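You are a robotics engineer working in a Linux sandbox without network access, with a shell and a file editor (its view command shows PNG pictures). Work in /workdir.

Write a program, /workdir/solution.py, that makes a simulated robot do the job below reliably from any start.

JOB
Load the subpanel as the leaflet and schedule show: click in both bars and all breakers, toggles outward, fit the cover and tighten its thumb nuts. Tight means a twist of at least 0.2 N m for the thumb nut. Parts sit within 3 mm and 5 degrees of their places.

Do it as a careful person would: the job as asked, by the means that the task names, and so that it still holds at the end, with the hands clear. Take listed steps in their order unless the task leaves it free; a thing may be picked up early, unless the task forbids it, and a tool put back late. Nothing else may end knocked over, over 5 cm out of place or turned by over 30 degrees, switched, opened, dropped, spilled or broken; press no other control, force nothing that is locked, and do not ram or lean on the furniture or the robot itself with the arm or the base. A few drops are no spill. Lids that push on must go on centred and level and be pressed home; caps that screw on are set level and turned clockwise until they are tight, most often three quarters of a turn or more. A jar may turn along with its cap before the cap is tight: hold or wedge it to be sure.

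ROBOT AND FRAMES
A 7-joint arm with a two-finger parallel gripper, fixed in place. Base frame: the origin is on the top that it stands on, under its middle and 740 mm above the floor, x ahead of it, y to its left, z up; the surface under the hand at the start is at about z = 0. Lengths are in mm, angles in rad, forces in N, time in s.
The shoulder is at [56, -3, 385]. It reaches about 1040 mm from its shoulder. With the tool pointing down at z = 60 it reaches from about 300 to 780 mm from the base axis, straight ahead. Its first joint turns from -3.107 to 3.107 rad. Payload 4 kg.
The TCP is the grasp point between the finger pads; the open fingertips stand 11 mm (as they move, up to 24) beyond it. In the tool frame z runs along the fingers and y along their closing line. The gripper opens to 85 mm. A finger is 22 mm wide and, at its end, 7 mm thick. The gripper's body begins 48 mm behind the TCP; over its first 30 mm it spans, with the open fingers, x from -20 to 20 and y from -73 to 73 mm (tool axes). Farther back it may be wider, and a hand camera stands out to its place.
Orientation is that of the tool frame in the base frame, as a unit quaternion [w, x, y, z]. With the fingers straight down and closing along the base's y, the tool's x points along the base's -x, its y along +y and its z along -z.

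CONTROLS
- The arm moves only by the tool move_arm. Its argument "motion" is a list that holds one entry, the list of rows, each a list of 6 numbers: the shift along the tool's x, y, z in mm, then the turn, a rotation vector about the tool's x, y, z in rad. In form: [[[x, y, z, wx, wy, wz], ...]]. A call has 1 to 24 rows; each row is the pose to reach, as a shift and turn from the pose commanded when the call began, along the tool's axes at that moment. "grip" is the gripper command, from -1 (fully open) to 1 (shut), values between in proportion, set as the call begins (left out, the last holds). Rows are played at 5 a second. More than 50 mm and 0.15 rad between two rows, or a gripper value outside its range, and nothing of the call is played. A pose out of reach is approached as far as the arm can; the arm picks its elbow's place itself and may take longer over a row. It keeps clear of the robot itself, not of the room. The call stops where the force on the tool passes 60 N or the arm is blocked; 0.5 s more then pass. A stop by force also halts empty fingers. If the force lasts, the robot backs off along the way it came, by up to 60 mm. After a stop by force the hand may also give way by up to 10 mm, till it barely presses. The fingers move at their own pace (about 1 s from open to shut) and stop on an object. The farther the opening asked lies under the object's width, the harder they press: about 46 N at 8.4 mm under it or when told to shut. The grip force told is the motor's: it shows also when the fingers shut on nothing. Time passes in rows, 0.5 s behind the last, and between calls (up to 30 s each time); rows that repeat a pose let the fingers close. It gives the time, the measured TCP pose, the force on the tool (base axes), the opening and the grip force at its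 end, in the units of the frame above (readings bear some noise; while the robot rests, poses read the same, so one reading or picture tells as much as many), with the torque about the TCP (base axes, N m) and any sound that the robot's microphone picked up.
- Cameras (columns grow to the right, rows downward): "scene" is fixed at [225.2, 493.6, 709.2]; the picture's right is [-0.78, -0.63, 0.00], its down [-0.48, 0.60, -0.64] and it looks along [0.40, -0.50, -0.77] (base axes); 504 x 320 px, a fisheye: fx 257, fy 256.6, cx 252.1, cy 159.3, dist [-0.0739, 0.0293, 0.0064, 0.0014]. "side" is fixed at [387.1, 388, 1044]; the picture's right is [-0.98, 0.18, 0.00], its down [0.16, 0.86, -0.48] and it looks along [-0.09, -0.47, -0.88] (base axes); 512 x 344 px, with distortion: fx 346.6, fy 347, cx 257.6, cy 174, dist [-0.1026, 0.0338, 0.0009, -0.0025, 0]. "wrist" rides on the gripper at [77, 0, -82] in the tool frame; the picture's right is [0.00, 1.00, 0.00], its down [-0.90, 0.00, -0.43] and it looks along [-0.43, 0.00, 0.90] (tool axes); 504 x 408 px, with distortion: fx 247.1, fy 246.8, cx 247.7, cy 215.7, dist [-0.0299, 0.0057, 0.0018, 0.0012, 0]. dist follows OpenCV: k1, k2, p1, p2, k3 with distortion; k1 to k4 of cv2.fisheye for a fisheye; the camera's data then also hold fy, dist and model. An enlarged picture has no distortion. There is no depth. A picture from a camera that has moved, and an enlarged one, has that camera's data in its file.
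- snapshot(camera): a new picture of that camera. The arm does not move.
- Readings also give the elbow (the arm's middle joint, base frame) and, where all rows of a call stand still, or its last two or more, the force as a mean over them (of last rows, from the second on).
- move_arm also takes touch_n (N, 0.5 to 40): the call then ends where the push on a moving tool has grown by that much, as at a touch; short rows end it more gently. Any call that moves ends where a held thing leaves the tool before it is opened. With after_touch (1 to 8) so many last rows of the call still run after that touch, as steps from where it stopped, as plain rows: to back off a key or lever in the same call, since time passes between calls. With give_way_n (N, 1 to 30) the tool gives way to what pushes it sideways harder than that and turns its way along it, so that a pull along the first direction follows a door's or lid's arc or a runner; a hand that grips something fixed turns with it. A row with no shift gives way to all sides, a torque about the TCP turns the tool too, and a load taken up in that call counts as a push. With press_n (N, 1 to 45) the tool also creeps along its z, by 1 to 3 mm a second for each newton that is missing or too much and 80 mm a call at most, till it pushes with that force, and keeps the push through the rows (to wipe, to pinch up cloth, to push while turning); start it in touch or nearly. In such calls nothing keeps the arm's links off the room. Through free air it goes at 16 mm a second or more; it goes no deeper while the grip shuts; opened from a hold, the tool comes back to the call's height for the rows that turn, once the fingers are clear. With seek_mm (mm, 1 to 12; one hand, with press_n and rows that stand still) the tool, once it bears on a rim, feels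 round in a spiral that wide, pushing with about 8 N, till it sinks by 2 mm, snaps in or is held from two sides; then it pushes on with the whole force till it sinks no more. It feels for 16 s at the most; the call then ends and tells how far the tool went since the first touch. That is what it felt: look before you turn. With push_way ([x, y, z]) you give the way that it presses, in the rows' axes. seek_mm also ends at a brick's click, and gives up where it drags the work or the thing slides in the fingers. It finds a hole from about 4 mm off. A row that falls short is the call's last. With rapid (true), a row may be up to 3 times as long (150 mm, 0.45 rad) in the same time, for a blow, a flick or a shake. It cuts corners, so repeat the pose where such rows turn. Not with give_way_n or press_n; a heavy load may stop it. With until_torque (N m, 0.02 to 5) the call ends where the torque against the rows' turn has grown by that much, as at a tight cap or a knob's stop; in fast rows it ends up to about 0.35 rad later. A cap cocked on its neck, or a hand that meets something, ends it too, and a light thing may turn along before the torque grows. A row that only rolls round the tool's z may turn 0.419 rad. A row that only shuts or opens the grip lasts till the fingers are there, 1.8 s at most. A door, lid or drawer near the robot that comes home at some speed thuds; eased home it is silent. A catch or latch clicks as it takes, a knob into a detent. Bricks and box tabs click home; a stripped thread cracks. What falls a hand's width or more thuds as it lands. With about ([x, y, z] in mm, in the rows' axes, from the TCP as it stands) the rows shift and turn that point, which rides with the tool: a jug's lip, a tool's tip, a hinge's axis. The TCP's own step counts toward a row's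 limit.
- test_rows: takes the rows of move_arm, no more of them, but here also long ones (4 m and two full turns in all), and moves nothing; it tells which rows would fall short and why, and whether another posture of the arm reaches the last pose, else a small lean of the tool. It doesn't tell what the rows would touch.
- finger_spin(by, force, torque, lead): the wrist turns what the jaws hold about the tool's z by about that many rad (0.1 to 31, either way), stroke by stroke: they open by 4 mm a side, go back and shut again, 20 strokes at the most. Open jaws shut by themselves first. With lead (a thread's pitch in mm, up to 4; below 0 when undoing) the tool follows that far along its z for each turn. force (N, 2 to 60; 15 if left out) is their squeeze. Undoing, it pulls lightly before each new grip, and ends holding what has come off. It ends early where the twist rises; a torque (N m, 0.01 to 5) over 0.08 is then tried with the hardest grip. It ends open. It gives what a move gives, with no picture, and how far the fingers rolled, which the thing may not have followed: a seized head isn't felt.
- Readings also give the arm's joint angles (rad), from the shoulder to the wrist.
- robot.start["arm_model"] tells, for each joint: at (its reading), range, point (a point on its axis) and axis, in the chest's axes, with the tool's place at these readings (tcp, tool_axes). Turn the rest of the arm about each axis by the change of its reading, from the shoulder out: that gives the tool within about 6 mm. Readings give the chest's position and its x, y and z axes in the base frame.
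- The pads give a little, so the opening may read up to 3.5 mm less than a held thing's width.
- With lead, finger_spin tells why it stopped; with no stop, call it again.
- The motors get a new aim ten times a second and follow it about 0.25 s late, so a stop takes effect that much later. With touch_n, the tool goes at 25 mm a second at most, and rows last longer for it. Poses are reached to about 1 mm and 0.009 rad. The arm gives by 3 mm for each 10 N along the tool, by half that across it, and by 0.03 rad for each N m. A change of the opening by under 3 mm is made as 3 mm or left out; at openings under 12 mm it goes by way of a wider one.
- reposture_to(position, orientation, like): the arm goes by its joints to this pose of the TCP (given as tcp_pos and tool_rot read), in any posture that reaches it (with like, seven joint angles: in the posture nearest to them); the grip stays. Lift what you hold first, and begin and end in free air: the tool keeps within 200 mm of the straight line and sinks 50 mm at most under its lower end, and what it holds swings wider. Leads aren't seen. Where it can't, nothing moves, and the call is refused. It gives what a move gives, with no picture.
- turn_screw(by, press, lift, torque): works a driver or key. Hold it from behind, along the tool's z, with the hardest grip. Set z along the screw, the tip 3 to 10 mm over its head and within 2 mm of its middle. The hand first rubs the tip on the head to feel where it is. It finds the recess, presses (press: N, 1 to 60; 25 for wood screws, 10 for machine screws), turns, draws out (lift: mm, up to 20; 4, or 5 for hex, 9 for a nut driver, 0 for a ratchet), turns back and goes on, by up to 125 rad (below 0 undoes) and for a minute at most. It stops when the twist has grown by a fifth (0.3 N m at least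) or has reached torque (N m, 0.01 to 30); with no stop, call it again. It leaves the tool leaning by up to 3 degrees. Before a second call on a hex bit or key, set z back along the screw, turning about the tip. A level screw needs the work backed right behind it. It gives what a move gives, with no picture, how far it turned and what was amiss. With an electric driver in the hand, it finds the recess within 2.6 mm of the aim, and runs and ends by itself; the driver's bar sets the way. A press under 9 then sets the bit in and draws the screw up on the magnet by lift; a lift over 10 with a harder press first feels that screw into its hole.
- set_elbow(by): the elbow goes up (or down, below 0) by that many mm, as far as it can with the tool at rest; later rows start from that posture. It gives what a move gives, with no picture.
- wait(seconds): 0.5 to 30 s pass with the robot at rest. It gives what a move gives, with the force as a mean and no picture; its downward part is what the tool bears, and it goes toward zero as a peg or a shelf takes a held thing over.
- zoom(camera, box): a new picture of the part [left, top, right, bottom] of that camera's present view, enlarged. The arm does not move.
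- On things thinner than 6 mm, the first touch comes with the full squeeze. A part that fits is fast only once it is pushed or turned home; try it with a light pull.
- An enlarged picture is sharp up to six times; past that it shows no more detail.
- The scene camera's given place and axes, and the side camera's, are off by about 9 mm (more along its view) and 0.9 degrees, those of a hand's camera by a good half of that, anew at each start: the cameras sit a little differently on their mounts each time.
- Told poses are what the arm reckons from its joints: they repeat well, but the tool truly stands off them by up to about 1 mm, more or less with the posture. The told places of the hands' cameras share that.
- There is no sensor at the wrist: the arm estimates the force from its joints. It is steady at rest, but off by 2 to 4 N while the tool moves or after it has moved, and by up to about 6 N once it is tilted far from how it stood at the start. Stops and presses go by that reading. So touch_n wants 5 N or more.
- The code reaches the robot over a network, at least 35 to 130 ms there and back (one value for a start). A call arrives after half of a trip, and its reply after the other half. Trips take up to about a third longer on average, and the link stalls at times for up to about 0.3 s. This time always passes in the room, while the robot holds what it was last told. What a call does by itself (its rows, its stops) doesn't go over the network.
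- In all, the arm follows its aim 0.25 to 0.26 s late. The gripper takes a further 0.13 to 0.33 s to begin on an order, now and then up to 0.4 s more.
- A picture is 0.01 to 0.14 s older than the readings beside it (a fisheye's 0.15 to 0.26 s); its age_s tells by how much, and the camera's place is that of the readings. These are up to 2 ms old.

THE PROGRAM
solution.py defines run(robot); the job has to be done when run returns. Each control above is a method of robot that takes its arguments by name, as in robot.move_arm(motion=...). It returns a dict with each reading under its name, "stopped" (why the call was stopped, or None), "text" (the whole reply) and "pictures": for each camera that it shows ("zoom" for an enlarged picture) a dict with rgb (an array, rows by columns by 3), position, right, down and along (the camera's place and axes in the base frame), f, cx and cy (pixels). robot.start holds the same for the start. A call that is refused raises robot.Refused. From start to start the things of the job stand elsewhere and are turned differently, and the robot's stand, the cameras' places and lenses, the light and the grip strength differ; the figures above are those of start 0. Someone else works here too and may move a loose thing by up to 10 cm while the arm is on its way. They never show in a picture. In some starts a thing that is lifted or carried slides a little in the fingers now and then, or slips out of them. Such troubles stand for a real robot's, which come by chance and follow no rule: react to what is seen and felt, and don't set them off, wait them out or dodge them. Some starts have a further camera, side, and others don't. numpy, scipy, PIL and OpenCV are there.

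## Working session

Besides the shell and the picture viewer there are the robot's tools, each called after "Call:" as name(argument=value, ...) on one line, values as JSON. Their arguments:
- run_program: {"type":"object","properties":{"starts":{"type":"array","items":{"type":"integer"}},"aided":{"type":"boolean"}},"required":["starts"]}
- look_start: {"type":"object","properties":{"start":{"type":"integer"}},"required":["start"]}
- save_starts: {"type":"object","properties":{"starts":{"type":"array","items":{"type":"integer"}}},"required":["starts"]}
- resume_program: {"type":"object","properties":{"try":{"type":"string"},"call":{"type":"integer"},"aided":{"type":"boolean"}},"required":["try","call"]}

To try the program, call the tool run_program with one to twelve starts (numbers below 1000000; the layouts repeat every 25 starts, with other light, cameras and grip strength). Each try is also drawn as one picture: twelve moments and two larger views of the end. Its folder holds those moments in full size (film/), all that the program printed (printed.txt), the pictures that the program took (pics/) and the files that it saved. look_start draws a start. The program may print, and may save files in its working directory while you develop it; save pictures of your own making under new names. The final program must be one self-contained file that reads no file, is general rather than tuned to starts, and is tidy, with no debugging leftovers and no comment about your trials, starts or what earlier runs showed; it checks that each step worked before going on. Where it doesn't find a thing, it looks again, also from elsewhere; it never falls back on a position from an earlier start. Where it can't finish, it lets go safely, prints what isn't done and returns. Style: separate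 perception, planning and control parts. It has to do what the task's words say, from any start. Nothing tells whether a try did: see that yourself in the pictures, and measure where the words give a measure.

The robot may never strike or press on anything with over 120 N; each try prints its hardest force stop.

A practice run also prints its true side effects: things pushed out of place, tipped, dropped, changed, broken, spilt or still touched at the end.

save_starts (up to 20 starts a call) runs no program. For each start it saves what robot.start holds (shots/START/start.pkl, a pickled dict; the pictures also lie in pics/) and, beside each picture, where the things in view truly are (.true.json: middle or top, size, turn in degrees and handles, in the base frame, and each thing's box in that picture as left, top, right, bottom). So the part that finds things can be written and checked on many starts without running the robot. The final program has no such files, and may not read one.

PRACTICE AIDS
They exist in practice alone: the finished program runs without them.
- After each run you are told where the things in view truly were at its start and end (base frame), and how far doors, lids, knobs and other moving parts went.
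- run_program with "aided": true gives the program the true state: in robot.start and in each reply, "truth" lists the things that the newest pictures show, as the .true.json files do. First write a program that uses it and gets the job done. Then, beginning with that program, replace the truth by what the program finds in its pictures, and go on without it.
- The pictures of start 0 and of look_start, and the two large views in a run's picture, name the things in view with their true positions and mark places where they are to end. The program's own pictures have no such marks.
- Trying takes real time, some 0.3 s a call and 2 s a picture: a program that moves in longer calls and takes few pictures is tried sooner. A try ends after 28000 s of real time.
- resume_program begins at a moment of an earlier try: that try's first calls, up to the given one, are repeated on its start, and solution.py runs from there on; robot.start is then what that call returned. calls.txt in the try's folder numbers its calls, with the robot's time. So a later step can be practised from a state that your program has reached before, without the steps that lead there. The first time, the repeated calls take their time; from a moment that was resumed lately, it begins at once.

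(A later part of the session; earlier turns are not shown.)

Call:
run_program(starts=[468,100032,100087,100021,100084,100082,100035,100057,100099,100090,100048,100046])

```text
start 468: the program ran to its end; ended at 2591 s after 1290 calls; force stops 0; side effects: none; picture: runs/071_start468/film.png
truly, at the start (base frame, mm): subpanel middle [310.0, 250.0, 42.0], turned -90.0 degrees; panel cover middle [282.0, -80.0, 9.0], turned -100.0 degrees; neutral bar middle [488.0, 65.0, 7.0], turned -173.0 degrees; ground bar middle [558.0, -253.0, 7.0], turned -116.0 degrees; dryer breaker middle [486.0, 782.0, 25.0], turned 150.0 degrees; fifteen amp breaker middle [255.0, 602.0, 34.0], turned 68.0 degrees; ground fault breaker middle [339.0, 671.0, 12.0], turned -72.0 degrees; fifteen amp breaker middle [210.0, 691.0, 12.0], turned 136.0 degrees; fifteen amp breaker middle [31.0, 662.0, 12.0], turned -80.0 degrees; ground fault breaker middle [241.0, 475.0, 12.0], turned 13.0 degrees; twenty amp breaker middle [360.0, 577.0, 12.0], turned -140.0 degrees; arc fault breaker middle [104.0, 517.0, 12.0], turned 105.0 degrees; twenty amp breaker middle [492.0, 567.0, 12.0], turned 123.0 degrees; range breaker middle [330.0, 793.0, 25.0], turned -164.0 degrees; arc fault breaker middle [30.0, 297.0, 12.0], turned -5.0 degrees; twenty amp breaker middle [401.0, 452.0, 12.0], turned 31.0 degrees
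truly, at the end (base frame, mm): subpanel middle [310.0, 250.0, 42.0], turned -90.0 degrees; panel cover middle [311.0, 250.0, 75.0], turned -90.0 degrees; neutral bar middle [310.0, 363.0, 47.0], turned -90.0 degrees; ground bar middle [311.0, 137.0, 47.0], turned 90.0 degrees; dryer breaker middle [374.0, 292.0, 48.0], turned -90.0 degrees; fifteen amp breaker middle [260.0, 292.0, 48.0], turned -90.0 degrees; ground fault breaker middle [310.0, 292.0, 48.0], turned -90.0 degrees; fifteen amp breaker middle [285.0, 292.0, 49.0], turned -90.0 degrees; fifteen amp breaker middle [336.0, 292.0, 48.0], turned -90.0 degrees; ground fault breaker middle [234.0, 291.0, 48.0], turned -90.0 degrees; twenty amp breaker middle [387.0, 209.0, 48.0], turned -90.0 degrees; arc fault breaker middle [361.0, 208.0, 48.0], turned -90.0 degrees; twenty amp breaker middle [336.0, 209.0, 48.0], turned -90.0 degrees; range breaker middle [298.0, 209.0, 48.0], turned -90.0 degrees; arc fault breaker middle [260.0, 209.0, 48.0], turned -90.0 degrees; twenty amp breaker middle [234.0, 208.0, 48.0], turned -90.0 degrees
ground bar, right holder: it slipped out of the fingers; trying again
ground fault breaker, left column, place 3: it does not go in; trying again
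arc fault breaker, right column, place 2: it slipped out of the fingers; trying 
arc fault breaker, right column, place 2: it slipped out of the fingers; trying 
20 A breaker, right column, place 3: it slipped out of the fingers; trying again
20 A breaker, right column, place 3: it slipped out of the fingers; trying again
20 A breaker, right column, place 3: it slipped out of the fingers; trying again
20 A breaker, right column, place 3: it does not go in; trying again
cover, on the studs: it slipped out of the fingers; trying again
step 16 t=2591 real=3139

start 100032: the program ran to its end; ended at 3064 s after 1488 calls; force stops 0; side effects: none; picture: runs/071_start100032/film.png
truly, at the start (base frame, mm): subpanel middle [309.0, 139.0, 42.0], turned -90.0 degrees; panel cover middle [261.0, -212.0, 9.0], turned -91.0 degrees; neutral bar middle [599.0, -153.0, 7.0], turned -171.0 degrees; ground bar middle [488.0, -13.0, 7.0], turned 13.0 degrees; dryer breaker middle [439.0, 345.0, 25.0], turned -91.0 degrees; fifteen amp breaker middle [298.0, 478.0, 12.0], turned -35.0 degrees; ground fault breaker middle [128.0, 271.0, 34.0], turned -80.0 degrees; fifteen amp breaker middle [60.0, 588.0, 12.0], turned 100.0 degrees; fifteen amp breaker middle [126.0, 401.0, 12.0], turned -123.0 degrees; ground fault breaker middle [503.0, 482.0, 12.0], turned 178.0 degrees; twenty amp breaker middle [271.0, 668.0, 12.0], turned -102.0 degrees; arc fault breaker middle [173.0, 538.0, 12.0], turned 132.0 degrees; twenty amp breaker middle [394.0, 556.0, 12.0], turned -65.0 degrees; range breaker middle [443.0, 671.0, 25.0], turned 130.0 degrees; arc fault breaker middle [307.0, 341.0, 34.0], turned -98.0 degrees; twenty amp breaker middle [410.0, 462.0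, 12.0], turned 113.0 degrees
truly, at the end (base frame, mm): subpanel middle [331.0, 140.0, 42.0], turned -90.0 degrees; panel cover middle [332.0, 140.0, 75.0], turned -90.0 degrees; neutral bar middle [331.0, 253.0, 47.0], turned -90.0 degrees; ground bar middle [331.0, 27.0, 47.0], turned 90.0 degrees; dryer breaker middle [395.0, 182.0, 48.0], turned -90.0 degrees; fifteen amp breaker middle [281.0, 182.0, 48.0], turned -90.0 degrees; ground fault breaker middle [255.0, 182.0, 48.0], turned -90.0 degrees; fifteen amp breaker middle [306.0, 182.0, 48.0], turned -90.0 degrees; fifteen amp breaker middle [357.0, 182.0, 48.0], turned -90.0 degrees; ground fault breaker middle [331.0, 182.0, 48.0], turned -90.0 degrees; twenty amp breaker middle [357.0, 99.0, 48.0], turned -90.0 degrees; arc fault breaker middle [382.0, 99.0, 48.0], turned -90.0 degrees; twenty amp breaker middle [255.0, 99.0, 48.0], turned -90.0 degrees; range breaker middle [319.0, 99.0, 48.0], turned -90.0 degrees; arc fault breaker middle [280.0, 99.0, 48.0], turned -90.0 degrees; twenty amp breaker middle [407.0, 99.0, 48.0], turned -90.0 degrees
dryer breaker, left column, place 1: it slipped out of the fingers; trying again
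15 A breaker, left column, place 4: it slipped out of the fingers; trying again
20 A breaker, right column, place 3: it slipped out of the fingers; trying again
range breaker, right column, place 4: it slipped out of the fingers; trying agai
thumb nut, back stud: it slipped out of the fingers; trying again
thumb nut, front stud: the jaws missed it; trying again
thumb nut, front stud: it slipped out of the fingers; trying again
thumb nut, front stud: it slipped out of the fingers; trying again
thumb nut, front stud: it slipped out of the fingers; trying again
thumb nut, front stud: it slipped out of the fingers; trying again
thumb nut, front stud: it slipped out of the fingers; trying again
thumb nut, front stud: it slipped out of the fingers; trying again
thumb nut, front stud: it slipped out of the fingers; trying again
thumb nut, front stud: it slipped out of the fingers; trying again
thumb nut, front stud: it slipped out of the fingers; trying again
thumb nut, front stud: it slipped out of the fingers; trying again
thumb nut, front stud: it slipped out of the fingers; trying again
Stopped: the thumb nut would not go to its place. Not done: thumb nut (front stu
step 16 t=3064 real=3484

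start 100087: the program ran to its end; ended at 1959 s after 960 calls; force stops 0; side effects: none; picture: runs/071_start100087/film.png
truly, at the start (base frame, mm): subpanel middle [302.0, 156.0, 42.0], turned -89.0 degrees; panel cover middle [259.0, -165.0, 9.0], turned 85.0 degrees; neutral bar middle [445.0, -159.0, 9.0], turned 18.0 degrees; ground bar middle [573.0, -153.0, 7.0], turned 22.0 degrees; dryer breaker middle [243.0, 709.0, 25.0], turned 98.0 degrees; fifteen amp breaker middle [26.0, 303.0, 12.0], turned 132.0 degrees; ground fault breaker middle [201.0, 358.0, 34.0], turned -93.0 degrees; fifteen amp breaker middle [461.0, 640.0, 12.0], turned -65.0 degrees; fifteen amp breaker middle [153.0, 472.0, 12.0], turned -127.0 degrees; ground fault breaker middle [471.0, 389.0, 12.0], turned -78.0 degrees; twenty amp breaker middle [296.0, 594.0, 12.0], turned 117.0 degrees; arc fault breaker middle [111.0, 585.0, 12.0], turned 75.0 degrees; twenty amp breaker middle [304.0, 372.0, 12.0], turned 8.0 degrees; range breaker middle [512.0, 518.0, 25.0], turned 93.0 degrees; arc fault breaker middle [345.0, 459.0, 12.0], turned 11.0 degrees; twenty amp breaker middle [477.0, 287.0, 12.0], turned -111.0 degrees
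truly, at the end (base frame, mm): subpanel middle [302.0, 156.0, 42.0], turned -89.0 degrees; panel cover middle [303.0, 155.0, 75.0], turned 91.0 degrees; neutral bar middle [300.0, 269.0, 47.0], turned 91.0 degrees; ground bar middle [304.0, 43.0, 47.0], turned 91.0 degrees; dryer breaker middle [365.0, 198.0, 48.0], turned -89.0 degrees; fifteen amp breaker middle [250.0, 196.0, 48.0], turned -89.0 degrees; ground fault breaker middle [225.0, 196.0, 48.0], turned -89.0 degrees; fifteen amp breaker middle [276.0, 197.0, 48.0], turned -89.0 degrees; fifteen amp breaker middle [327.0, 198.0, 48.0], turned -89.0 degrees; ground fault breaker middle [301.0, 197.0, 48.0], turned -89.0 degrees; twenty amp breaker middle [328.0, 115.0, 48.0], turned -89.0 degrees; arc fault breaker middle [252.0, 113.0, 48.0], turned -89.0 degrees; twenty amp breaker middle [379.0, 116.0, 48.0], turned -89.0 degrees; range breaker middle [290.0, 114.0, 48.0], turned -88.0 degrees; arc fault breaker middle [354.0, 115.0, 48.0], turned -89.0 degrees; twenty amp breaker middle [227.0, 113.0, 48.0], turned -89.0 degrees
arc fault breaker, right column, place 2: it is no longer where it was; trying a
step 16 t=1959 real=2471

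start 100021: the program ran to its end; ended at 2184 s after 1060 calls; force stops 0; side effects: none; picture: runs/071_start100021/film.png
truly, at the start (base frame, mm): subpanel middle [310.0, 150.0, 42.0], turned -90.0 degrees; panel cover middle [236.0, -241.0, 9.0], turned 88.0 degrees; neutral bar middle [288.0, -52.0, 7.0], turned -80.0 degrees; ground bar middle [486.0, -209.0, 7.0], turned -15.0 degrees; dryer breaker middle [464.0, 510.0, 25.0], turned -15.0 degrees; fifteen amp breaker middle [74.0, 343.0, 12.0], turned -28.0 degrees; ground fault breaker middle [204.0, 364.0, 34.0], turned -97.0 degrees; fifteen amp breaker middle [231.0, 579.0, 12.0], turned 53.0 degrees; fifteen amp breaker middle [327.0, 592.0, 12.0], turned 32.0 degrees; ground fault breaker middle [477.0, 142.0, 12.0], turned -101.0 degrees; twenty amp breaker middle [110.0, 576.0, 12.0], turned 50.0 degrees; arc fault breaker middle [397.0, 428.0, 12.0], turned 37.0 degrees; twenty amp breaker middle [302.0, 467.0, 12.0], turned -71.0 degrees; range breaker middle [461.0, 648.0, 25.0], turned 171.0 degrees; arc fault breaker middle [270.0, 357.0, 34.0], turned -115.0 degrees; twenty amp breaker middle [403.0, 348.0, 12.0], turned -156.0 degrees
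truly, at the end (base frame, mm): subpanel middle [310.0, 150.0, 42.0], turned -90.0 degrees; panel cover middle [311.0, 150.0, 75.0], turned 90.0 degrees; neutral bar middle [310.0, 263.0, 47.0], turned -90.0 degrees; ground bar middle [310.0, 37.0, 47.0], turned -90.0 degrees; dryer breaker middle [374.0, 192.0, 48.0], turned -90.0 degrees; fifteen amp breaker middle [259.0, 192.0, 48.0], turned -90.0 degrees; ground fault breaker middle [310.0, 192.0, 48.0], turned -90.0 degrees; fifteen amp breaker middle [285.0, 192.0, 48.0], turned -90.0 degrees; fifteen amp breaker middle [336.0, 192.0, 48.0], turned -90.0 degrees; ground fault breaker middle [234.0, 192.0, 48.0], turned -90.0 degrees; twenty amp breaker middle [386.0, 109.0, 48.0], turned -90.0 degrees; arc fault breaker middle [259.0, 109.0, 48.0], turned -90.0 degrees; twenty amp breaker middle [234.0, 109.0, 48.0], turned -90.0 degrees; range breaker middle [298.0, 109.0, 48.0], turned -90.0 degrees; arc fault breaker middle [361.0, 109.0, 48.0], turned -90.0 degrees; twenty amp breaker middle [336.0, 109.0, 48.0], turned -90.0 degrees
20 A breaker, right column, place 3: it is no longer where it was; trying again
20 A breaker, right column, place 3: it is no longer where it was; trying again
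range breaker, right column, place 4: the fingers met something; trying again
step 16 t=2184 real=2727

start 100084: the program ran to its end; ended at 1940 s after 1008 calls; force stops 0; side effects: none; picture: runs/071_start100084/film.png
truly, at the start (base frame, mm): subpanel middle [269.0, 106.0, 42.0], turned -86.0 degrees; panel cover middle [260.0, -247.0, 9.0], turned -83.0 degrees; neutral bar middle [441.0, -73.0, 9.0], turned 11.0 degrees; ground bar middle [592.0, -215.0, 7.0], turned 142.0 degrees; dryer breaker middle [395.0, 332.0, 25.0], turned 15.0 degrees; fifteen amp breaker middle [283.0, 340.0, 12.0], turned -135.0 degrees; ground fault breaker middle [-15.0, 516.0, 12.0], turned 71.0 degrees; fifteen amp breaker middle [286.0, 423.0, 34.0], turned -87.0 degrees; fifteen amp breaker middle [302.0, 646.0, 12.0], turned -32.0 degrees; ground fault breaker middle [122.0, 329.0, 12.0], turned 101.0 degrees; twenty amp breaker middle [436.0, 545.0, 12.0], turned 92.0 degrees; arc fault breaker middle [134.0, 495.0, 12.0], turned -95.0 degrees; twenty amp breaker middle [421.0, 444.0, 12.0], turned -156.0 degrees; range breaker middle [340.0, 569.0, 25.0], turned 177.0 degrees; arc fault breaker middle [230.0, 537.0, 12.0], turned 83.0 degrees; twenty amp breaker middle [-7.0, 341.0, 12.0], turned -34.0 degrees
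truly, at the end (base frame, mm): subpanel middle [270.0, 107.0, 42.0], turned -86.0 degrees; panel cover middle [270.0, 107.0, 75.0], turned -86.0 degrees; neutral bar middle [262.0, 220.0, 47.0], turned 94.0 degrees; dryer breaker middle [330.0, 153.0, 48.0], turned -86.0 degrees; fifteen amp breaker middle [292.0, 150.0, 48.0], turned -86.0 degrees; ground fault breaker middle [191.0, 143.0, 48.0], turned -86.0 degrees; fifteen amp breaker middle [241.0, 147.0, 48.0], turned -86.0 degrees; fifteen amp breaker middle [216.0, 145.0, 48.0], turned -86.0 degrees; ground fault breaker middle [267.0, 148.0, 48.0], turned -86.0 degrees; twenty amp breaker middle [348.0, 71.0, 48.0], turned -86.0 degrees; arc fault breaker middle [323.0, 69.0, 48.0], turned -86.0 degrees; twenty amp breaker middle [196.0, 60.0, 48.0], turned -86.0 degrees; range breaker middle [260.0, 65.0, 48.0], turned -86.0 degrees; arc fault breaker middle [222.0, 62.0, 48.0], turned -86.0 degrees; twenty amp breaker middle [298.0, 67.0, 48.0], turned -86.0 degrees; thumb nut middle [376.0, 114.0, 75.0], turned -171.0 degrees
ground fault breaker, left column, place 6: it is no longer where it was; trying
step 16 t=1940 real=2435

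start 100082: the program ran to its end; ended at 2300 s after 1130 calls; force stops 0; side effects: none; picture: runs/071_start100082/film.png
truly, at the start (base frame, mm): subpanel middle [309.0, 139.0, 42.0], turned -90.0 degrees; panel cover middle [261.0, -212.0, 9.0], turned -91.0 degrees; neutral bar middle [599.0, -153.0, 7.0], turned -171.0 degrees; ground bar middle [488.0, -13.0, 7.0], turned 13.0 degrees; dryer breaker middle [439.0, 345.0, 25.0], turned -91.0 degrees; fifteen amp breaker middle [298.0, 478.0, 12.0], turned -35.0 degrees; ground fault breaker middle [128.0, 271.0, 34.0], turned -80.0 degrees; fifteen amp breaker middle [60.0, 588.0, 12.0], turned 100.0 degrees; fifteen amp breaker middle [126.0, 401.0, 12.0], turned -123.0 degrees; ground fault breaker middle [503.0, 482.0, 12.0], turned 178.0 degrees; twenty amp breaker middle [271.0, 668.0, 12.0], turned -102.0 degrees; arc fault breaker middle [173.0, 538.0, 12.0], turned 132.0 degrees; twenty amp breaker middle [394.0, 556.0, 12.0], turned -65.0 degrees; range breaker middle [443.0, 671.0, 25.0], turned 130.0 degrees; arc fault breaker middle [307.0, 341.0, 34.0], turned -98.0 degrees; twenty amp breaker middle [410.0, 462.0, 12.0], turned 113.0 degrees
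truly, at the end (base frame, mm): subpanel middle [309.0, 139.0, 42.0], turned -89.0 degrees; panel cover middle [309.0, 139.0, 75.0], turned -89.0 degrees; neutral bar middle [307.0, 252.0, 47.0], turned -88.0 degrees; ground bar middle [312.0, 26.0, 47.0], turned 91.0 degrees; dryer breaker middle [372.0, 182.0, 48.0], turned -89.0 degrees; fifteen amp breaker middle [334.0, 181.0, 48.0], turned -88.0 degrees; ground fault breaker middle [232.0, 179.0, 48.0], turned -88.0 degrees; fifteen amp breaker middle [283.0, 180.0, 48.0], turned -89.0 degrees; fifteen amp breaker middle [258.0, 179.0, 48.0], turned -88.0 degrees; ground fault breaker middle [308.0, 181.0, 48.0], turned -89.0 degrees; twenty amp breaker middle [234.0, 96.0, 48.0], turned -89.0 degrees; arc fault breaker middle [361.0, 99.0, 48.0], turned -89.0 degrees; twenty amp breaker middle [336.0, 98.0, 48.0], turned -89.0 degrees; range breaker middle [298.0, 97.0, 48.0], turned -88.0 degrees; arc fault breaker middle [260.0, 96.0, 48.0], turned -89.0 degrees; twenty amp breaker middle [387.0, 99.0, 48.0], turned -89.0 degrees
neutral bar, left holder: it slipped out of the fingers; trying again
15 A breaker, left column, place 4: it slipped out of the fingers; trying again
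ground fault breaker, left column, place 6: it slipped out of the fingers; tryin
step 16 t=2300 real=2913

start 100035: the program ran to its end; ended at 2005 s after 979 calls; force stops 0; side effects: none; picture: runs/071_start100035/film.png
truly, at the start (base frame, mm): subpanel middle [310.0, 150.0, 42.0], turned -90.0 degrees; panel cover middle [259.0, -209.0, 9.0], turned -97.0 degrees; neutral bar middle [490.0, 1.0, 9.0], turned 9.0 degrees; ground bar middle [538.0, -364.0, 7.0], turned -6.0 degrees; dryer breaker middle [405.0, 354.0, 25.0], turned 81.0 degrees; fifteen amp breaker middle [232.0, 596.0, 12.0], turned -89.0 degrees; ground fault breaker middle [92.0, 263.0, 12.0], turned -74.0 degrees; fifteen amp breaker middle [128.0, 635.0, 12.0], turned 126.0 degrees; fifteen amp breaker middle [92.0, 461.0, 12.0], turned 86.0 degrees; ground fault breaker middle [477.0, 232.0, 12.0], turned -133.0 degrees; twenty amp breaker middle [316.0, 636.0, 12.0], turned -53.0 degrees; arc fault breaker middle [140.0, 357.0, 12.0], turned -166.0 degrees; twenty amp breaker middle [302.0, 490.0, 12.0], turned -87.0 degrees; range breaker middle [486.0, 660.0, 25.0], turned -174.0 degrees; arc fault breaker middle [201.0, 482.0, 12.0], turned 78.0 degrees; twenty amp breaker middle [290.0, 349.0, 12.0], turned -54.0 degrees
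truly, at the end (base frame, mm): subpanel middle [311.0, 150.0, 42.0], turned -90.0 degrees; panel cover middle [311.0, 150.0, 75.0], turned -90.0 degrees; neutral bar middle [311.0, 263.0, 47.0], turned 90.0 degrees; ground bar middle [311.0, 37.0, 47.0], turned -90.0 degrees; dryer breaker middle [374.0, 191.0, 48.0], turned -90.0 degrees; fifteen amp breaker middle [260.0, 191.0, 48.0], turned -90.0 degrees; ground fault breaker middle [311.0, 191.0, 48.0], turned -90.0 degrees; fifteen amp breaker middle [336.0, 191.0, 48.0], turned -90.0 degrees; fifteen amp breaker middle [285.0, 191.0, 48.0], turned -90.0 degrees; ground fault breaker middle [234.0, 192.0, 48.0], turned -90.0 degrees; twenty amp breaker middle [387.0, 108.0, 48.0], turned -90.0 degrees; arc fault breaker middle [260.0, 108.0, 48.0], turned -89.0 degrees; twenty amp breaker middle [234.0, 109.0, 48.0], turned -90.0 degrees; range breaker middle [298.0, 108.0, 48.0], turned -90.0 degrees; arc fault breaker middle [361.0, 108.0, 48.0], turned -90.0 degrees; twenty amp breaker middle [336.0, 108.0, 48.0], turned -90.0 degrees
dryer breaker, left column, place 1: it slipped out of the fingers; trying again
20 A breaker, right column, place 1: it slipped out of the fingers; trying again
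20 A breaker, right column, place 3: it is no longer where it was; trying again
step 16 t=2005 real=2616

start 100057: the program ran to its end; ended at 1409 s after 592 calls; force stops 0; side effects: none; picture: runs/071_start100057/film.png
truly, at the start (base frame, mm): subpanel middle [309.0, 139.0, 42.0], turned -90.0 degrees; panel cover middle [261.0, -212.0, 9.0], turned -91.0 degrees; neutral bar middle [599.0, -153.0, 7.0], turned -171.0 degrees; ground bar middle [488.0, -13.0, 7.0], turned 13.0 degrees; dryer breaker middle [439.0, 345.0, 25.0], turned -91.0 degrees; fifteen amp breaker middle [298.0, 478.0, 12.0], turned -35.0 degrees; ground fault breaker middle [128.0, 271.0, 34.0], turned -80.0 degrees; fifteen amp breaker middle [60.0, 588.0, 12.0], turned 100.0 degrees; fifteen amp breaker middle [126.0, 401.0, 12.0], turned -123.0 degrees; ground fault breaker middle [503.0, 482.0, 12.0], turned 178.0 degrees; twenty amp breaker middle [271.0, 668.0, 12.0], turned -102.0 degrees; arc fault breaker middle [173.0, 538.0, 12.0], turned 132.0 degrees; twenty amp breaker middle [394.0, 556.0, 12.0], turned -65.0 degrees; range breaker middle [443.0, 671.0, 25.0], turned 130.0 degrees; arc fault breaker middle [307.0, 341.0, 34.0], turned -98.0 degrees; twenty amp breaker middle [410.0, 462.0, 12.0], turned 113.0 degrees
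truly, at the end (base frame, mm): subpanel middle [309.0, 139.0, 42.0], turned -90.0 degrees; panel cover middle [261.0, -212.0, 9.0], turned -91.0 degrees; neutral bar middle [308.0, 252.0, 47.0], turned -90.0 degrees; ground bar middle [460.0, -116.0, 45.0], turned 96.0 degrees; dryer breaker middle [439.0, 345.0, 25.0], turned -91.0 degrees; fifteen amp breaker middle [298.0, 478.0, 12.0], turned -35.0 degrees; ground fault breaker middle [128.0, 271.0, 34.0], turned -80.0 degrees; fifteen amp breaker middle [60.0, 588.0, 12.0], turned 100.0 degrees; fifteen amp breaker middle [126.0, 401.0, 12.0], turned -123.0 degrees; ground fault breaker middle [503.0, 482.0, 12.0], turned 178.0 degrees; twenty amp breaker middle [271.0, 668.0, 12.0], turned -102.0 degrees; arc fault breaker middle [173.0, 538.0, 12.0], turned 132.0 degrees; twenty amp breaker middle [394.0, 556.0, 12.0], turned -65.0 degrees; range breaker middle [443.0, 671.0, 25.0], turned 130.0 degrees; arc fault breaker middle [307.0, 341.0, 34.0], turned -98.0 degrees; twenty amp breaker middle [410.0, 462.0, 12.0], turned 113.0 degrees
ground bar, right holder: it slipped out of the fingers; trying again
ground bar, right holder: it slipped out of the fingers; trying again
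ground bar, right holder: it is no longer where it was; trying again
Stopped: no ground bar is to be seen. Not done: ground bar (right holder); dryer
step 1 t=1409 real=1966

start 100099: the program ran to its end; ended at 1959 s after 1008 calls; force stops 0; side effects: none; picture: runs/071_start100099/film.png
truly, at the start (base frame, mm): subpanel middle [275.0, 141.0, 42.0], turned -87.0 degrees; panel cover middle [234.0, -202.0, 9.0], turned -91.0 degrees; neutral bar middle [487.0, -148.0, 9.0], turned 8.0 degrees; ground bar middle [539.0, -273.0, 7.0], turned -120.0 degrees; dryer breaker middle [382.0, 390.0, 25.0], turned 96.0 degrees; fifteen amp breaker middle [289.0, 386.0, 12.0], turned -123.0 degrees; ground fault breaker middle [186.0, 383.0, 12.0], turned -141.0 degrees; fifteen amp breaker middle [307.0, 664.0, 12.0], turned 27.0 degrees; fifteen amp breaker middle [136.0, 648.0, 12.0], turned -176.0 degrees; ground fault breaker middle [510.0, 581.0, 12.0], turned -105.0 degrees; twenty amp breaker middle [267.0, 541.0, 12.0], turned -26.0 degrees; arc fault breaker middle [382.0, 505.0, 12.0], turned 111.0 degrees; twenty amp breaker middle [128.0, 574.0, 12.0], turned 12.0 degrees; range breaker middle [480.0, 367.0, 25.0], turned 6.0 degrees; arc fault breaker middle [60.0, 442.0, 12.0], turned -146.0 degrees; twenty amp breaker middle [481.0, 226.0, 12.0], turned 67.0 degrees
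truly, at the end (base frame, mm): subpanel middle [275.0, 142.0, 42.0], turned -87.0 degrees; panel cover middle [277.0, 141.0, 75.0], turned -87.0 degrees; neutral bar middle [270.0, 254.0, 47.0], turned 93.0 degrees; ground bar middle [281.0, 29.0, 47.0], turned 93.0 degrees; dryer breaker middle [337.0, 186.0, 48.0], turned -87.0 degrees; fifteen amp breaker middle [223.0, 181.0, 48.0], turned -87.0 degrees; ground fault breaker middle [274.0, 183.0, 48.0], turned -88.0 degrees; fifteen amp breaker middle [299.0, 184.0, 48.0], turned -87.0 degrees; fifteen amp breaker middle [248.0, 182.0, 48.0], turned -87.0 degrees; ground fault breaker middle [197.0, 179.0, 48.0], turned -87.0 degrees; twenty amp breaker middle [201.0, 97.0, 48.0], turned -87.0 degrees; arc fault breaker middle [328.0, 102.0, 48.0], turned -87.0 degrees; twenty amp breaker middle [303.0, 101.0, 48.0], turned -87.0 degrees; range breaker middle [265.0, 99.0, 48.0], turned -87.0 degrees; arc fault breaker middle [227.0, 98.0, 48.0], turned -87.0 degrees; twenty amp breaker middle [354.0, 104.0, 48.0], turned -87.0 degrees
step 16 t=1959 real=2478

start 100090: the program ran to its end; ended at 2254 s after 1098 calls; force stops 0; side effects: none; picture: runs/071_start100090/film.png
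truly, at the start (base frame, mm): subpanel middle [349.0, -72.0, 42.0], turned -133.0 degrees; panel cover middle [95.0, -316.0, 9.0], turned -124.0 degrees; neutral bar middle [360.0, -570.0, 7.0], turned 142.0 degrees; ground bar middle [303.0, -450.0, 7.0], turned -30.0 degrees; dryer breaker middle [271.0, 267.0, 25.0], turned -162.0 degrees; fifteen amp breaker middle [534.0, 252.0, 34.0], turned 137.0 degrees; ground fault breaker middle [522.0, 64.0, 12.0], turned 46.0 degrees; fifteen amp breaker middle [703.0, 106.0, 12.0], turned 117.0 degrees; fifteen amp breaker middle [637.0, 274.0, 34.0], turned -144.0 degrees; ground fault breaker middle [461.0, 362.0, 12.0], turned -107.0 degrees; twenty amp breaker middle [782.0, 50.0, 12.0], turned 50.0 degrees; arc fault breaker middle [444.0, 164.0, 12.0], turned 15.0 degrees; twenty amp breaker middle [783.0, 214.0, 12.0], turned -109.0 degrees; range breaker middle [639.0, 175.0, 34.0], turned -124.0 degrees; arc fault breaker middle [590.0, -89.0, 12.0], turned 59.0 degrees; twenty amp breaker middle [656.0, 9.0, 12.0], turned -22.0 degrees
truly, at the end (base frame, mm): subpanel middle [349.0, -72.0, 42.0], turned -133.0 degrees; panel cover middle [349.0, -72.0, 75.0], turned -133.0 degrees; neutral bar middle [426.0, 11.0, 47.0], turned -133.0 degrees; ground bar middle [273.0, -155.0, 47.0], turned 48.0 degrees; dryer breaker middle [425.0, -84.0, 48.0], turned -133.0 degrees; fifteen amp breaker middle [359.0, -24.0, 48.0], turned -132.0 degrees; ground fault breaker middle [378.0, -41.0, 48.0], turned -133.0 degrees; fifteen amp breaker middle [396.0, -59.0, 48.0], turned -132.0 degrees; fifteen amp breaker middle [340.0, -7.0, 48.0], turned -132.0 degrees; ground fault breaker middle [321.0, 10.0, 48.0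], turned -133.0 degrees; twenty amp breaker middle [265.0, -51.0, 48.0], turned -132.0 degrees; arc fault breaker middle [359.0, -137.0, 48.0], turned -133.0 degrees; twenty amp breaker middle [340.0, -120.0, 48.0], turned -133.0 degrees; range breaker middle [312.0, -94.0, 48.0], turned -133.0 degrees; arc fault breaker middle [284.0, -68.0, 48.0], turned -133.0 degrees; twenty amp breaker middle [377.0, -154.0, 48.0], turned -133.0 degrees
ground bar, right holder: it does not lie as was thought; trying again
dryer breaker, left column, place 1: it slipped out of the fingers; trying again
15 A breaker, left column, place 5: it slipped out of the fingers; trying again
20 A breaker, right column, place 3: it slipped out of the fingers; trying again
20 A breaker, right column, place 6: it slipped out of the fingers; trying again
20 A breaker, right column, place 6: it slipped out of the fingers; trying again
step 16 t=2254 real=2817

start 100048: the program ran to its end; ended at 2137 s after 1105 calls; force stops 0; side effects: none; picture: runs/071_start100048/film.png
truly, at the start (base frame, mm): subpanel middle [291.0, 192.0, 42.0], turned -89.0 degrees; panel cover middle [300.0, -147.0, 9.0], turned -86.0 degrees; neutral bar middle [599.0, -80.0, 7.0], turned -98.0 degrees; ground bar middle [504.0, -289.0, 7.0], turned 45.0 degrees; dryer breaker middle [439.0, 535.0, 25.0], turned -44.0 degrees; fifteen amp breaker middle [58.0, 473.0, 12.0], turned 45.0 degrees; ground fault breaker middle [184.0, 412.0, 12.0], turned 115.0 degrees; fifteen amp breaker middle [383.0, 410.0, 12.0], turned -94.0 degrees; fifteen amp breaker middle [284.0, 398.0, 12.0], turned -24.0 degrees; ground fault breaker middle [506.0, 493.0, 12.0], turned 151.0 degrees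; twenty amp breaker middle [288.0, 556.0, 12.0], turned 158.0 degrees; arc fault breaker middle [467.0, 399.0, 12.0], turned 140.0 degrees; twenty amp breaker middle [499.0, 666.0, 12.0], turned -129.0 degrees; range breaker middle [171.0, 734.0, 25.0], turned 26.0 degrees; arc fault breaker middle [307.0, 665.0, 12.0], turned 97.0 degrees; twenty amp breaker middle [103.0, 606.0, 12.0], turned 160.0 degrees
truly, at the end (base frame, mm): subpanel middle [291.0, 192.0, 42.0], turned -89.0 degrees; panel cover middle [292.0, 192.0, 75.0], turned -89.0 degrees; neutral bar middle [289.0, 305.0, 47.0], turned 91.0 degrees; ground bar middle [294.0, 79.0, 47.0], turned 92.0 degrees; dryer breaker middle [354.0, 235.0, 48.0], turned -89.0 degrees; fifteen amp breaker middle [265.0, 233.0, 48.0], turned -89.0 degrees; ground fault breaker middle [214.0, 232.0, 48.0], turned -89.0 degrees; fifteen amp breaker middle [316.0, 234.0, 48.0], turned -89.0 degrees; fifteen amp breaker middle [240.0, 232.0, 48.0], turned -89.0 degrees; ground fault breaker middle [290.0, 233.0, 48.0], turned -89.0 degrees; twenty amp breaker middle [369.0, 152.0, 48.0], turned -89.0 degrees; arc fault breaker middle [343.0, 151.0, 48.0], turned -89.0 degrees; twenty amp breaker middle [216.0, 149.0, 48.0], turned -89.0 degrees; range breaker middle [280.0, 150.0, 48.0], turned -89.0 degrees; arc fault breaker middle [242.0, 149.0, 48.0], turned -89.0 degrees; twenty amp breaker middle [318.0, 151.0, 48.0], turned -89.0 degrees
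15 A breaker, left column, place 2: it does not go in; trying again
arc fault breaker, right column, place 2: it slipped out of the fingers; trying 
arc fault breaker, right column, place 2: it slipped out of the fingers; trying 
step 16 t=2137 real=2663

start 100046: the program ran to its end; ended at 1921 s after 947 calls; force stops 0; side effects: none; picture: runs/071_start100046/film.png
truly, at the start (base frame, mm): subpanel middle [310.0, 150.0, 42.0], turned -90.0 degrees; panel cover middle [236.0, -241.0, 9.0], turned 88.0 degrees; neutral bar middle [288.0, -52.0, 7.0], turned -80.0 degrees; ground bar middle [486.0, -209.0, 7.0], turned -15.0 degrees; dryer breaker middle [464.0, 510.0, 25.0], turned -15.0 degrees; fifteen amp breaker middle [74.0, 343.0, 12.0], turned -28.0 degrees; ground fault breaker middle [204.0, 364.0, 34.0], turned -97.0 degrees; fifteen amp breaker middle [231.0, 579.0, 12.0], turned 53.0 degrees; fifteen amp breaker middle [327.0, 592.0, 12.0], turned 32.0 degrees; ground fault breaker middle [477.0, 142.0, 12.0], turned -101.0 degrees; twenty amp breaker middle [110.0, 576.0, 12.0], turned 50.0 degrees; arc fault breaker middle [397.0, 428.0, 12.0], turned 37.0 degrees; twenty amp breaker middle [302.0, 467.0, 12.0], turned -71.0 degrees; range breaker middle [461.0, 648.0, 25.0], turned 171.0 degrees; arc fault breaker middle [270.0, 357.0, 34.0], turned -115.0 degrees; twenty amp breaker middle [403.0, 348.0, 12.0], turned -156.0 degrees
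truly, at the end (base frame, mm): subpanel middle [310.0, 150.0, 42.0], turned -90.0 degrees; panel cover middle [311.0, 150.0, 75.0], turned 90.0 degrees; neutral bar middle [310.0, 263.0, 47.0], turned -90.0 degrees; ground bar middle [310.0, 37.0, 47.0], turned -90.0 degrees; dryer breaker middle [374.0, 192.0, 48.0], turned -90.0 degrees; fifteen amp breaker middle [259.0, 192.0, 48.0], turned -90.0 degrees; ground fault breaker middle [234.0, 192.0, 48.0], turned -90.0 degrees; fifteen amp breaker middle [285.0, 192.0, 48.0], turned -90.0 degrees; fifteen amp breaker middle [336.0, 192.0, 48.0], turned -90.0 degrees; ground fault breaker middle [310.0, 192.0, 48.0], turned -90.0 degrees; twenty amp breaker middle [386.0, 109.0, 48.0], turned -90.0 degrees; arc fault breaker middle [361.0, 109.0, 48.0], turned -90.0 degrees; twenty amp breaker middle [336.0, 109.0, 48.0], turned -90.0 degrees; range breaker middle [297.0, 109.0, 48.0], turned -90.0 degrees; arc fault breaker middle [259.0, 109.0, 48.0], turned -90.0 degrees; twenty amp breaker middle [234.0, 109.0, 48.0], turned -90.0 degrees
step 16 t=1921 real=2452
```

```bash
cd /workdir; grep -n "fill =====\|heard\|let_go\|SETBACK" runs/071_start468/log.txt | sed -E 's/q \[.*\] el [0-9]+//' | tr -s ' ' | cut -c1-150 | awk '/fill ===== 3/{f=1} f' | grep -v "let_go" | head -70
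```

```text
444: 267 601 fill ===== 3 15 A breaker left column, place 2
503: 306 675 . 5 press_n=32 push_way= p [335.3 291.4 82.1] F [-4.9 -4.8 30.1] Tz 0.04 op 42.2 heard: snap
509: 310 679 fill ===== 4 ground fault breaker left column, place 3
567: 346 748 SETBACK it does not go in
618: 377 800 . 5 press_n=32 push_way= p [309.8 291.3 82.1] F [-4.7 -4. 30.9] Tz 0.22 op 42.2 heard: snap
623: 380 803 fill ===== 5 15 A breaker left column, place 4
685: 421 904 . 5 press_n=10 push_way= seek_mm=3 p [297.7 292.4 87.3] F [-2. -0.7 0.7] Tz -0.21 op 42.2 the tool went since the first touch: [-1.1, 0.7
686: 422 906 . 5 press_n=32 push_way= p [297.3 292.8 85.5] F [-5.8 -5.3 30.5] Tz -0.34 op 42.2 heard: snap, snap
786: 495 996 fill ===== 6 15 A breaker left column, place 5
819: 516 1038 . 5 press_n=32 push_way= p [258.6 291.6 81.1] F [-3.7 -3.2 31.2] Tz 0.02 op 42.2 heard: snap
824: 519 1042 fill ===== 7 ground fault breaker left column, place 6
881: 556 1120 . 5 press_n=32 push_way= p [233.6 291.6 81.9] F [-3.2 -4.9 31. ] Tz 0.0 op 42.2 heard: snap
886: 559 1124 fill ===== 8 20 A breaker right column, place 1
947: 600 1203 . 5 press_n=32 push_way= p [386.1 208.3 81.8] F [-5.6 -4.4 30.8] Tz 0.17 op 42.2 heard: snap
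952: 603 1207 fill ===== 9 arc fault breaker right column, place 2
995: 630 1252 . 13 p [169.3 489.7 119. ] F [-0.4 -0.7 0.6] Tz -0.09 op 15.6 heard: thud stopped in row 6: the held thing left the tool; the commanded 
997: 631 1253 SETBACK it slipped out of the fingers
1028: 649 1282 SETBACK it slipped out of the fingers
1091: 688 1358 . 5 press_n=32 push_way= p [360.9 208.3 81.6] F [-3.2 -3.9 30.2] Tz -0.11 op 42.2 heard: snap
1096: 691 1362 fill ===== 10 20 A breaker right column, place 3
1141: 719 1417 SETBACK it slipped out of the fingers
1219: 768 1510 SETBACK it slipped out of the fingers
1250: 786 1543 SETBACK it slipped out of the fingers
1327: 837 1660 SETBACK it does not go in
1378: 868 1713 . 5 press_n=32 push_way= p [335.5 208.6 82.1] F [-3.1 -2.9 30.4] Tz 0.15 op 42.2 heard: snap
1383: 871 1717 fill ===== 11 range breaker right column, place 4
1447: 915 1809 . 5 press_n=32 push_way= p [312.1 208.7 86.6] F [-5.6 -0.3 29.9] Tz -0.04 op 42.2 heard: snap
1453: 919 1814 fill ===== 12 arc fault breaker right column, place 5
1554: 993 1949 . 5 press_n=32 push_way= p [261.1 208.3 83.4] F [-1.7 -2.1 31.7] Tz 0.42 op 42.2 heard: snap
1559: 996 1952 fill ===== 13 20 A breaker right column, place 6
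1591:1016 1989 . 5 press_n=32 push_way= p [235.5 208.1 83.9] F [-0.5 -1.5 31.7] Tz -0.01 op 42.2 heard: snap
1596:1019 1992 fill ===== 14 cover on the studs
1624:1038 2026 . 19 p [ 33.5 389.5 139.7] F [-0.9 -0.1 0.1] Tz 0.11 op 0.0 heard: thud stopped in row 13: the held thing left the tool; the commanded 
1626:1039 2027 SETBACK it slipped out of the fingers
1710:1096 2143 fill ===== 15 thumb nut back stud
1831:1194 2361 fill ===== 16 thumb nut front stud
```

```bash
cd /workdir && sed -n '668,786p' runs/071_start468/log.txt | grep -v " pic " | sed -E 's/q \[[^]]*\] el +[0-9]+//; s/the force on.*//' | tr -s ' ' | cut -c1-190; grep -h "heard" runs/0[56]*/log.txt runs/071*/log.txt | grep -o "heard: [a-z, ]*" | sed 's/ stopped.*//; s/ the .*//' | sort | uniq -c | sort -rn | head -20
```

```text
 410 877 . 3 p [ 527.4 -238.9 45.7] F [ 0.1 1. -1. ] Tz -0.12 op 42.2 
 410 877 pick_up -> w=42 tilt=45 cpu=0.7
 411 881 . 14 p [457.1 49.3 172.4] F [ 0.5 1.2 -2.7] Tz 0.25 op 42.2 
 412 882 . set_elbow by=300 p [456.9 48.7 171.4] F [ 0.7 0.8 -3.4] Tz 0.15 op 42.2 OOR row 1
 413 885 . 13 p [299. 290. 159.3] F [-0.8 -0.2 -1.3] Tz -0.02 op 42.2 
 414 887 . set_elbow by=300 p [299. 290.4 159.6] F [-0.3 0.5 -2.8] Tz 0.08 op 42.2 OOR row 1
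 415 887 in_hand s=0.83 seen=0.39 w=425 [ 0. 0.1 -0.3 -0. -0.1 0. ] 
 415 887 carry -> place=True tilt=45 cpu=1.2
 415 887 install 
 415 887 fit install s=0.62 seen=0.23 [-0.2 0.3 0.5 0. -0. -0.1]
 416 889 . 1 p [296.6 291.6 160.2] F [ 0.2 1.2 -3.3] Tz 0.16 op 42.2 
 417 892 . 14 touch_n=10 p [296.5 291. 92.7] F [-0.8 2.2 -2.2] Tz 0.23 op 42.2 
 418 893 . 1 p [299. 291.5 91. ] F [-1.3 1.4 -2.8] Tz 0.12 op 42.2 
 419 895 . 6 touch_n=8.0 p [298.7 291.8 88. ] F [-0.2 1.5 -1.9] Tz 0.04 op 42.2 stopped in row 5: touch
 420 895 in_hand s=0.74 seen=0.14 w=132 [-0. 0.3 -0.1 0. 0.1 0. ] 
 421 904 . 5 press_n=10 push_way= seek_mm=3 p [297.7 292.4 87.3] F [-2. -0.7 0.7] Tz -0.21 op 42.2 the tool went since the first touch: [-1.1, 0.7, -0.6] heard: pop, pop stopped in row 5: it
 422 906 . 5 press_n=32 push_way= p [297.3 292.8 85.5] F [-5.8 -5.3 30.5] Tz -0.34 op 42.2 heard: snap, snap
 422 906 let_go snaps=7 pops=2
 423 906 . 1 p [297.2 292.7 85.7] F [-5.9 -0.6 11.8] Tz -0.29 op 42.2 
 424 907 . 1 p [297.1 292.6 85.9] F [-5.4 2.4 4.3] Tz -0.25 op 42.2 
 425 908 . 1 p [297.1 292.6 86. ] F [-5.1 2.9 1.7] Tz -0.24 op 42.2 
 426 909 . 1 p [297.1 292.6 86. ] F [-4.9 1.4 -0.5] Tz -0.25 op 42.2 
 427 911 . 1 grip=-0.15 p [296.8 292.6 86. ] F [-1. 0.5 -1.2] Tz -0.01 op 49.3 
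 428 912 . 3 p [324.1 291.6 110. ] F [-0.8 2. -2.9] Tz 0.07 op 49.3 
 429 916 . 15 p [335.6 291.2 117.1] F [-1.5 0.1 -1.5] Tz 0.07 op 49.3 
 430 916 fit confirm s=0.77 seen=0.27 [-0.1 0. -0.2 0. -0. 0.2]
 430 916 fit confirm s=0.55 seen=0.27 [-0.1 -0.1 -0. -0. -0. -0.1]
 431 917 . 1 p [335.5 291.1 117. ] F [-1.6 0. -1.4] Tz 0.07 op 49.3 
 432 919 . 8 touch_n=12 p [335.8 291.2 81.3] F [ 0.3 0.2 -1.2] Tz -0.06 op 49.3 
 433 920 . 1 p [335.6 291.1 81.3] F [ 0.3 0.2 -0.9] Tz -0.06 op 49.3 
 434 922 . 1 grip=1.0 p [335.1 291.3 81.7] F [-1.2 -0.6 -1.6] Tz 0.15 op 42.2 
 435 923 . 5 press_n=32 push_way= p [335.1 291.4 81.3] F [-6.5 -7. 33.9] Tz -0.24 op 42.2 
 436 925 . 5 press_n=45 push_way= p [335.1 291.4 81.2] F [-8.1 -8.7 45.6] Tz -0.27 op 42.2 
 436 925 let_go snaps=7 pops=2
 437 926 . 2 p [335.1 291.4 80.9] F [-1.9 0.7 5.1] Tz 0.16 op 42.2 
 438 927 . 1 p [335.2 291.4 80.7] F [-1.2 -0.1 2.2] Tz 0.11 op 42.2 
 439 929 . 1 grip=-0.15 p [335.2 291.4 80.5] F [-0.8 -0.2 -1. ] Tz -0.1 op 49.3 
 440 930 . 3 p [334.3 289.6 115. ] F [-0.7 0.7 -0.4] Tz -0.11 op 49.3 
 441 931 . 3 p [309.8 290.7 115.8] F [0. 0.8 0.1] Tz 0.05 op 49.3 
 442 931 fit confirm s=0.71 seen=0.27 [-0.4 -0.2 0.4 0. -0. 0.3]
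 442 931 fit confirm s=0.54 seen=0.27 [-0.2 0.3 0.7 -0. -0. -0. ]
 443 932 . 1 p [309.7 290.4 116.8] F [-0.3 0.8 -0.2] Tz 0.09 op 49.3 
 444 934 . 7 touch_n=12 p [310. 289.9 81.1] F [-1.4 0.1 -0.6] Tz 0.14 op 49.3 
 445 935 . 1 p [310.1 290. 81.6] F [-1.3 0.2 -0.7] Tz 0.14 op 49.3 
 446 936 . 1 p [310. 291.2 82.6] F [-1. 0.6 -0.4] Tz -0.03 op 49.3 
 447 938 . 1 grip=1.0 p [309.6 291.5 82.6] F [-3.7 0.7 0.1] Tz -0.08 op 42.2 
 448 939 . 5 press_n=32 push_way= p [309.6 291.5 82.6] F [-6.5 -5. 33. ] Tz -0.07 op 42.2 
 449 941 . 5 press_n=45 push_way= p [309.7 291.5 82.6] F [-8. -6.8 44.7] Tz -0.07 op 42.2 
 449 941 let_go snaps=7 pops=2
 450 942 . 2 p [309.6 291.5 82.6] F [-2.1 0.8 8.4] Tz -0.07 op 42.2 
 451 943 . 1 p [309.6 291.5 82.6] F [-0.3 2.6 2. ] Tz -0.07 op 42.2 
 452 944 . 1 grip=-0.15 p [308.9 290.3 81.5] F [-1.2 0.3 0.2] Tz -0.03 op 49.3 
 453 945 . 3 p [308.9 289.8 116.5] F [-1.2 0.1 -0.3] Tz -0.18 op 49.3 
 454 947 . 6 p [373.4 290.3 115.9] F [-0.7 0.5 -0.6] Tz 0.0 op 49.3 
 455 947 fit confirm s=0.74 seen=0.36 [-0.1 0.5 -0.6 0. -0. 0.3]
 455 947 fit confirm s=0.55 seen=0.36 [-0. -0.1 -0.1 -0. -0. 0. ]
 456 948 . 1 p [373.3 290.3 116.1] F [-1.1 0.4 -0.7] Tz 0.01 op 49.3 
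 457 950 . 7 touch_n=12 p [372.6 289.9 80.6] F [-0.6 0.7 -2.3] Tz 0.17 op 49.3 
 458 950 . 1 p [372.7 290.1 81. ] F [-0.6 0.7 -2.3] Tz 0.16 op 49.3 
 459 951 . 1 p [373.9 291.6 81.2] F [-0.5 0.6 -2.4] Tz 0.08 op 49.3 
 460 952 . 1 p [372.5 291.6 81.1] F [-0.9 0.4 -2.1] Tz 0.08 op 49.3 
 461 953 . 1 p [373.5 291. 81.7] F [-1.1 0. -2.4] Tz 0.09 op 49.3 
 462 954 . 1 grip=1.0 p [373.5 291.3 81.7] F [-1.6 3.5 -1.9] Tz 0.16 op 42.2 
 463 956 . 5 press_n=32 push_way= p [373.5 291.4 81.7] F [-8.1 -3. 32.4] Tz 0.08 op 42.2 
 464 958 . 5 press_n=45 push_way= p [373.5 291.4 81.5] F [-10.2 -5.7 44.5] Tz 0.2 op 42.2 
 464 958 let_go snaps=7 pops=2
 465 959 . 2 p [373.5 291.3 81.6] F [-1. 2.3 9.9] Tz 0.18 op 42.2 
 466 959 . 1 p [373.5 291.3 81.6] F [0.7 2.5 1.5] Tz 0.33 op 42.2 
 467 961 . 1 grip=-0.15 p [373.4 291.3 81.5] F [-0.7 -0.3 -1.6] Tz 0.17 op 49.3 
 468 962 . 3 p [372.3 290.4 114.9] F [-1.2 -1.5 -0.9] Tz -0.21 op 49.3 
 469 964 . 1 grip=0.51 p [371.9 289.8 114.5] F [-0.4 -1.1 -0.7] Tz -0.19 op 21.1 
 470 966 . 9 p [309.5 362.1 99.9] F [-0.1 0.8 -0.3] Tz 0.06 op 21.1 
 471 966 fit confirm s=0.74 seen=0.95 [ 0.3 1. -0.1 -0. 0. 0.3]
 471 966 fit confirm s=0.70 seen=0.80 [-0.1 0.2 -0.1 -0. -0. 0. ]
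 471 966 fit confirm s=0.70 seen=0.86 [-0. 0.1 -0.1 -0. -0. -0. ]
 471 966 fit confirm s=0.68 seen=0.95 [-0. -0. -0. -0. 0. -0.]
 471 966 fit confirm s=0.67 seen=0.92 [-0. 0.2 -0.2 -0. 0. -0.1]
 471 966 fit confirm s=0.63 seen=0.90 [-0. 0.1 -0.1 0. 0. -0.1]
 471 966 fit confirm s=0.61 seen=0.83 [-0. 0.1 -0.1 -0. 0. -0.1]
 472 967 . 1 p [308.5 362. 100.4] F [ 0.5 0.6 -1. ] Tz 0.06 op 21.1 
 473 969 . 7 touch_n=12 p [309. 362.3 65.5] F [-1. 0.7 0. ] Tz 0.05 op 21.1 
 474 970 . 1 p [308.9 362.2 65.6] F [-1. 0.7 -0.1] Tz 0.05 op 21.1 
 475 971 . 1 p [308.8 363.8 66.5] F [-1.4 -0.4 -0.1] Tz -0.08 op 21.1 
 476 972 . 1 p [310. 362.9 66.9] F [-1.4 -0.2 -0.8] Tz -0.06 op 21.1 
 477 973 . 1 grip=1.0 p [310. 362.8 67. ] F [-1.2 -0.5 -0.7] Tz -0.05 op 13.9 
 478 974 . 5 press_n=32 push_way= p [310. 362.9 67. ] F [-6.1 -8. 32. ] Tz -0.05 op 13.9 
 479 976 . 5 press_n=45 push_way= p [310.1 362.9 66.7] F [ -8. -10.9 44.6] Tz -0.02 op 13.9 
 479 976 let_go snaps=7 pops=2
 480 977 . 2 p [310.1 362.8 66.7] F [-0.7 -0.1 11. ] Tz -0.02 op 13.9 
 481 978 . 1 p [310. 362.8 66.7] F [0.7 2. 2. ] Tz -0.02 op 13.9 
 482 980 . 1 grip=0.51 p [310.1 362.9 66.7] F [-1.3 -0.3 -1. ] Tz -0.06 op 21.1 
 483 981 . 3 p [308.3 361.1 100. ] F [-1.3 -0.1 -1.2] Tz -0.18 op 21.1 
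 484 984 . 11 p [323.2 137. 103.7] F [-1.5 1. -1.8] Tz 0.05 op 21.1 
 485 984 fit confirm s=0.90 seen=0.95 [ 0.5 -1.5 0.1 0. -0. 0.1]
 485 984 fit confirm s=0.64 seen=0.86 [-0. 0. 0.1 -0. -0. -0.2]
 485 984 fit confirm s=0.66 seen=0.96 [-0. -0. 0. -0. -0. -0.]
 485 984 fit confirm s=0.76 seen=0.96 [-0. 0. 0. -0. -0. -0.1]
 485 984 fit confirm s=0.73 seen=0.95 [-0. 0. 0.1 -0. -0. 0.2]
 485 984 fit confirm s=0.74 seen=0.83 [-0. 0. 0.1 -0. -0. 0.1]
 485 984 fit confirm s=0.70 seen=0.75 [-0.1 -0.1 0. -0. -0. 0.3]
 486 985 . 1 p [322.2 135.9 104.2] F [-1.3 1. -1.7] Tz 0.04 op 21.1 
 487 987 . 8 touch_n=12 p [313.4 136. 69.2] F [-0.2 1.1 -0.8] Tz 0.25 op 21.1 
 488 988 . 1 p [313.4 135.9 69.2] F [-0.7 1.4 -0.9] Tz 0.27 op 21.1 
 489 989 . 1 grip=1.0 p [313.4 136.9 69.3] F [-1.1 3.6 -1.2] Tz 0.22 op 13.9 
 490 991 . 5 press_n=32 push_way= p [313.4 136.9 69.2] F [-4.2 1.8 33.6] Tz 0.19 op 13.9 
 491 992 . 5 press_n=45 push_way= p [314. 137. 64.7] F [-3.7 1.6 33.4] Tz 0.24 op 13.9 
 491 992 let_go snaps=7 pops=2
 492 993 . 1 p [314. 137. 64.7] F [-1.8 3.1 4.1] Tz 0.25 op 13.9 
 493 994 . 1 p [314. 137. 64.7] F [-3.2 1.1 -0.6] Tz 0.28 op 13.9 
 494 995 . 1 grip=0.51 p [314.4 137.1 64.7] F [-2. 1.7 -1.7] Tz 0.16 op 21.1 
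 495 996 . 3 p [323.4 136.8 98.9] F [-1. 0.2 -1.6] Tz -0.15 op 21.1 
 495 996 fill ===== 6 15 A breaker left column, place 5
    771 heard: snap
     14 heard: thud
      4 heard: pop
      2 heard: snap, snap
      1 heard: pop, pop
```

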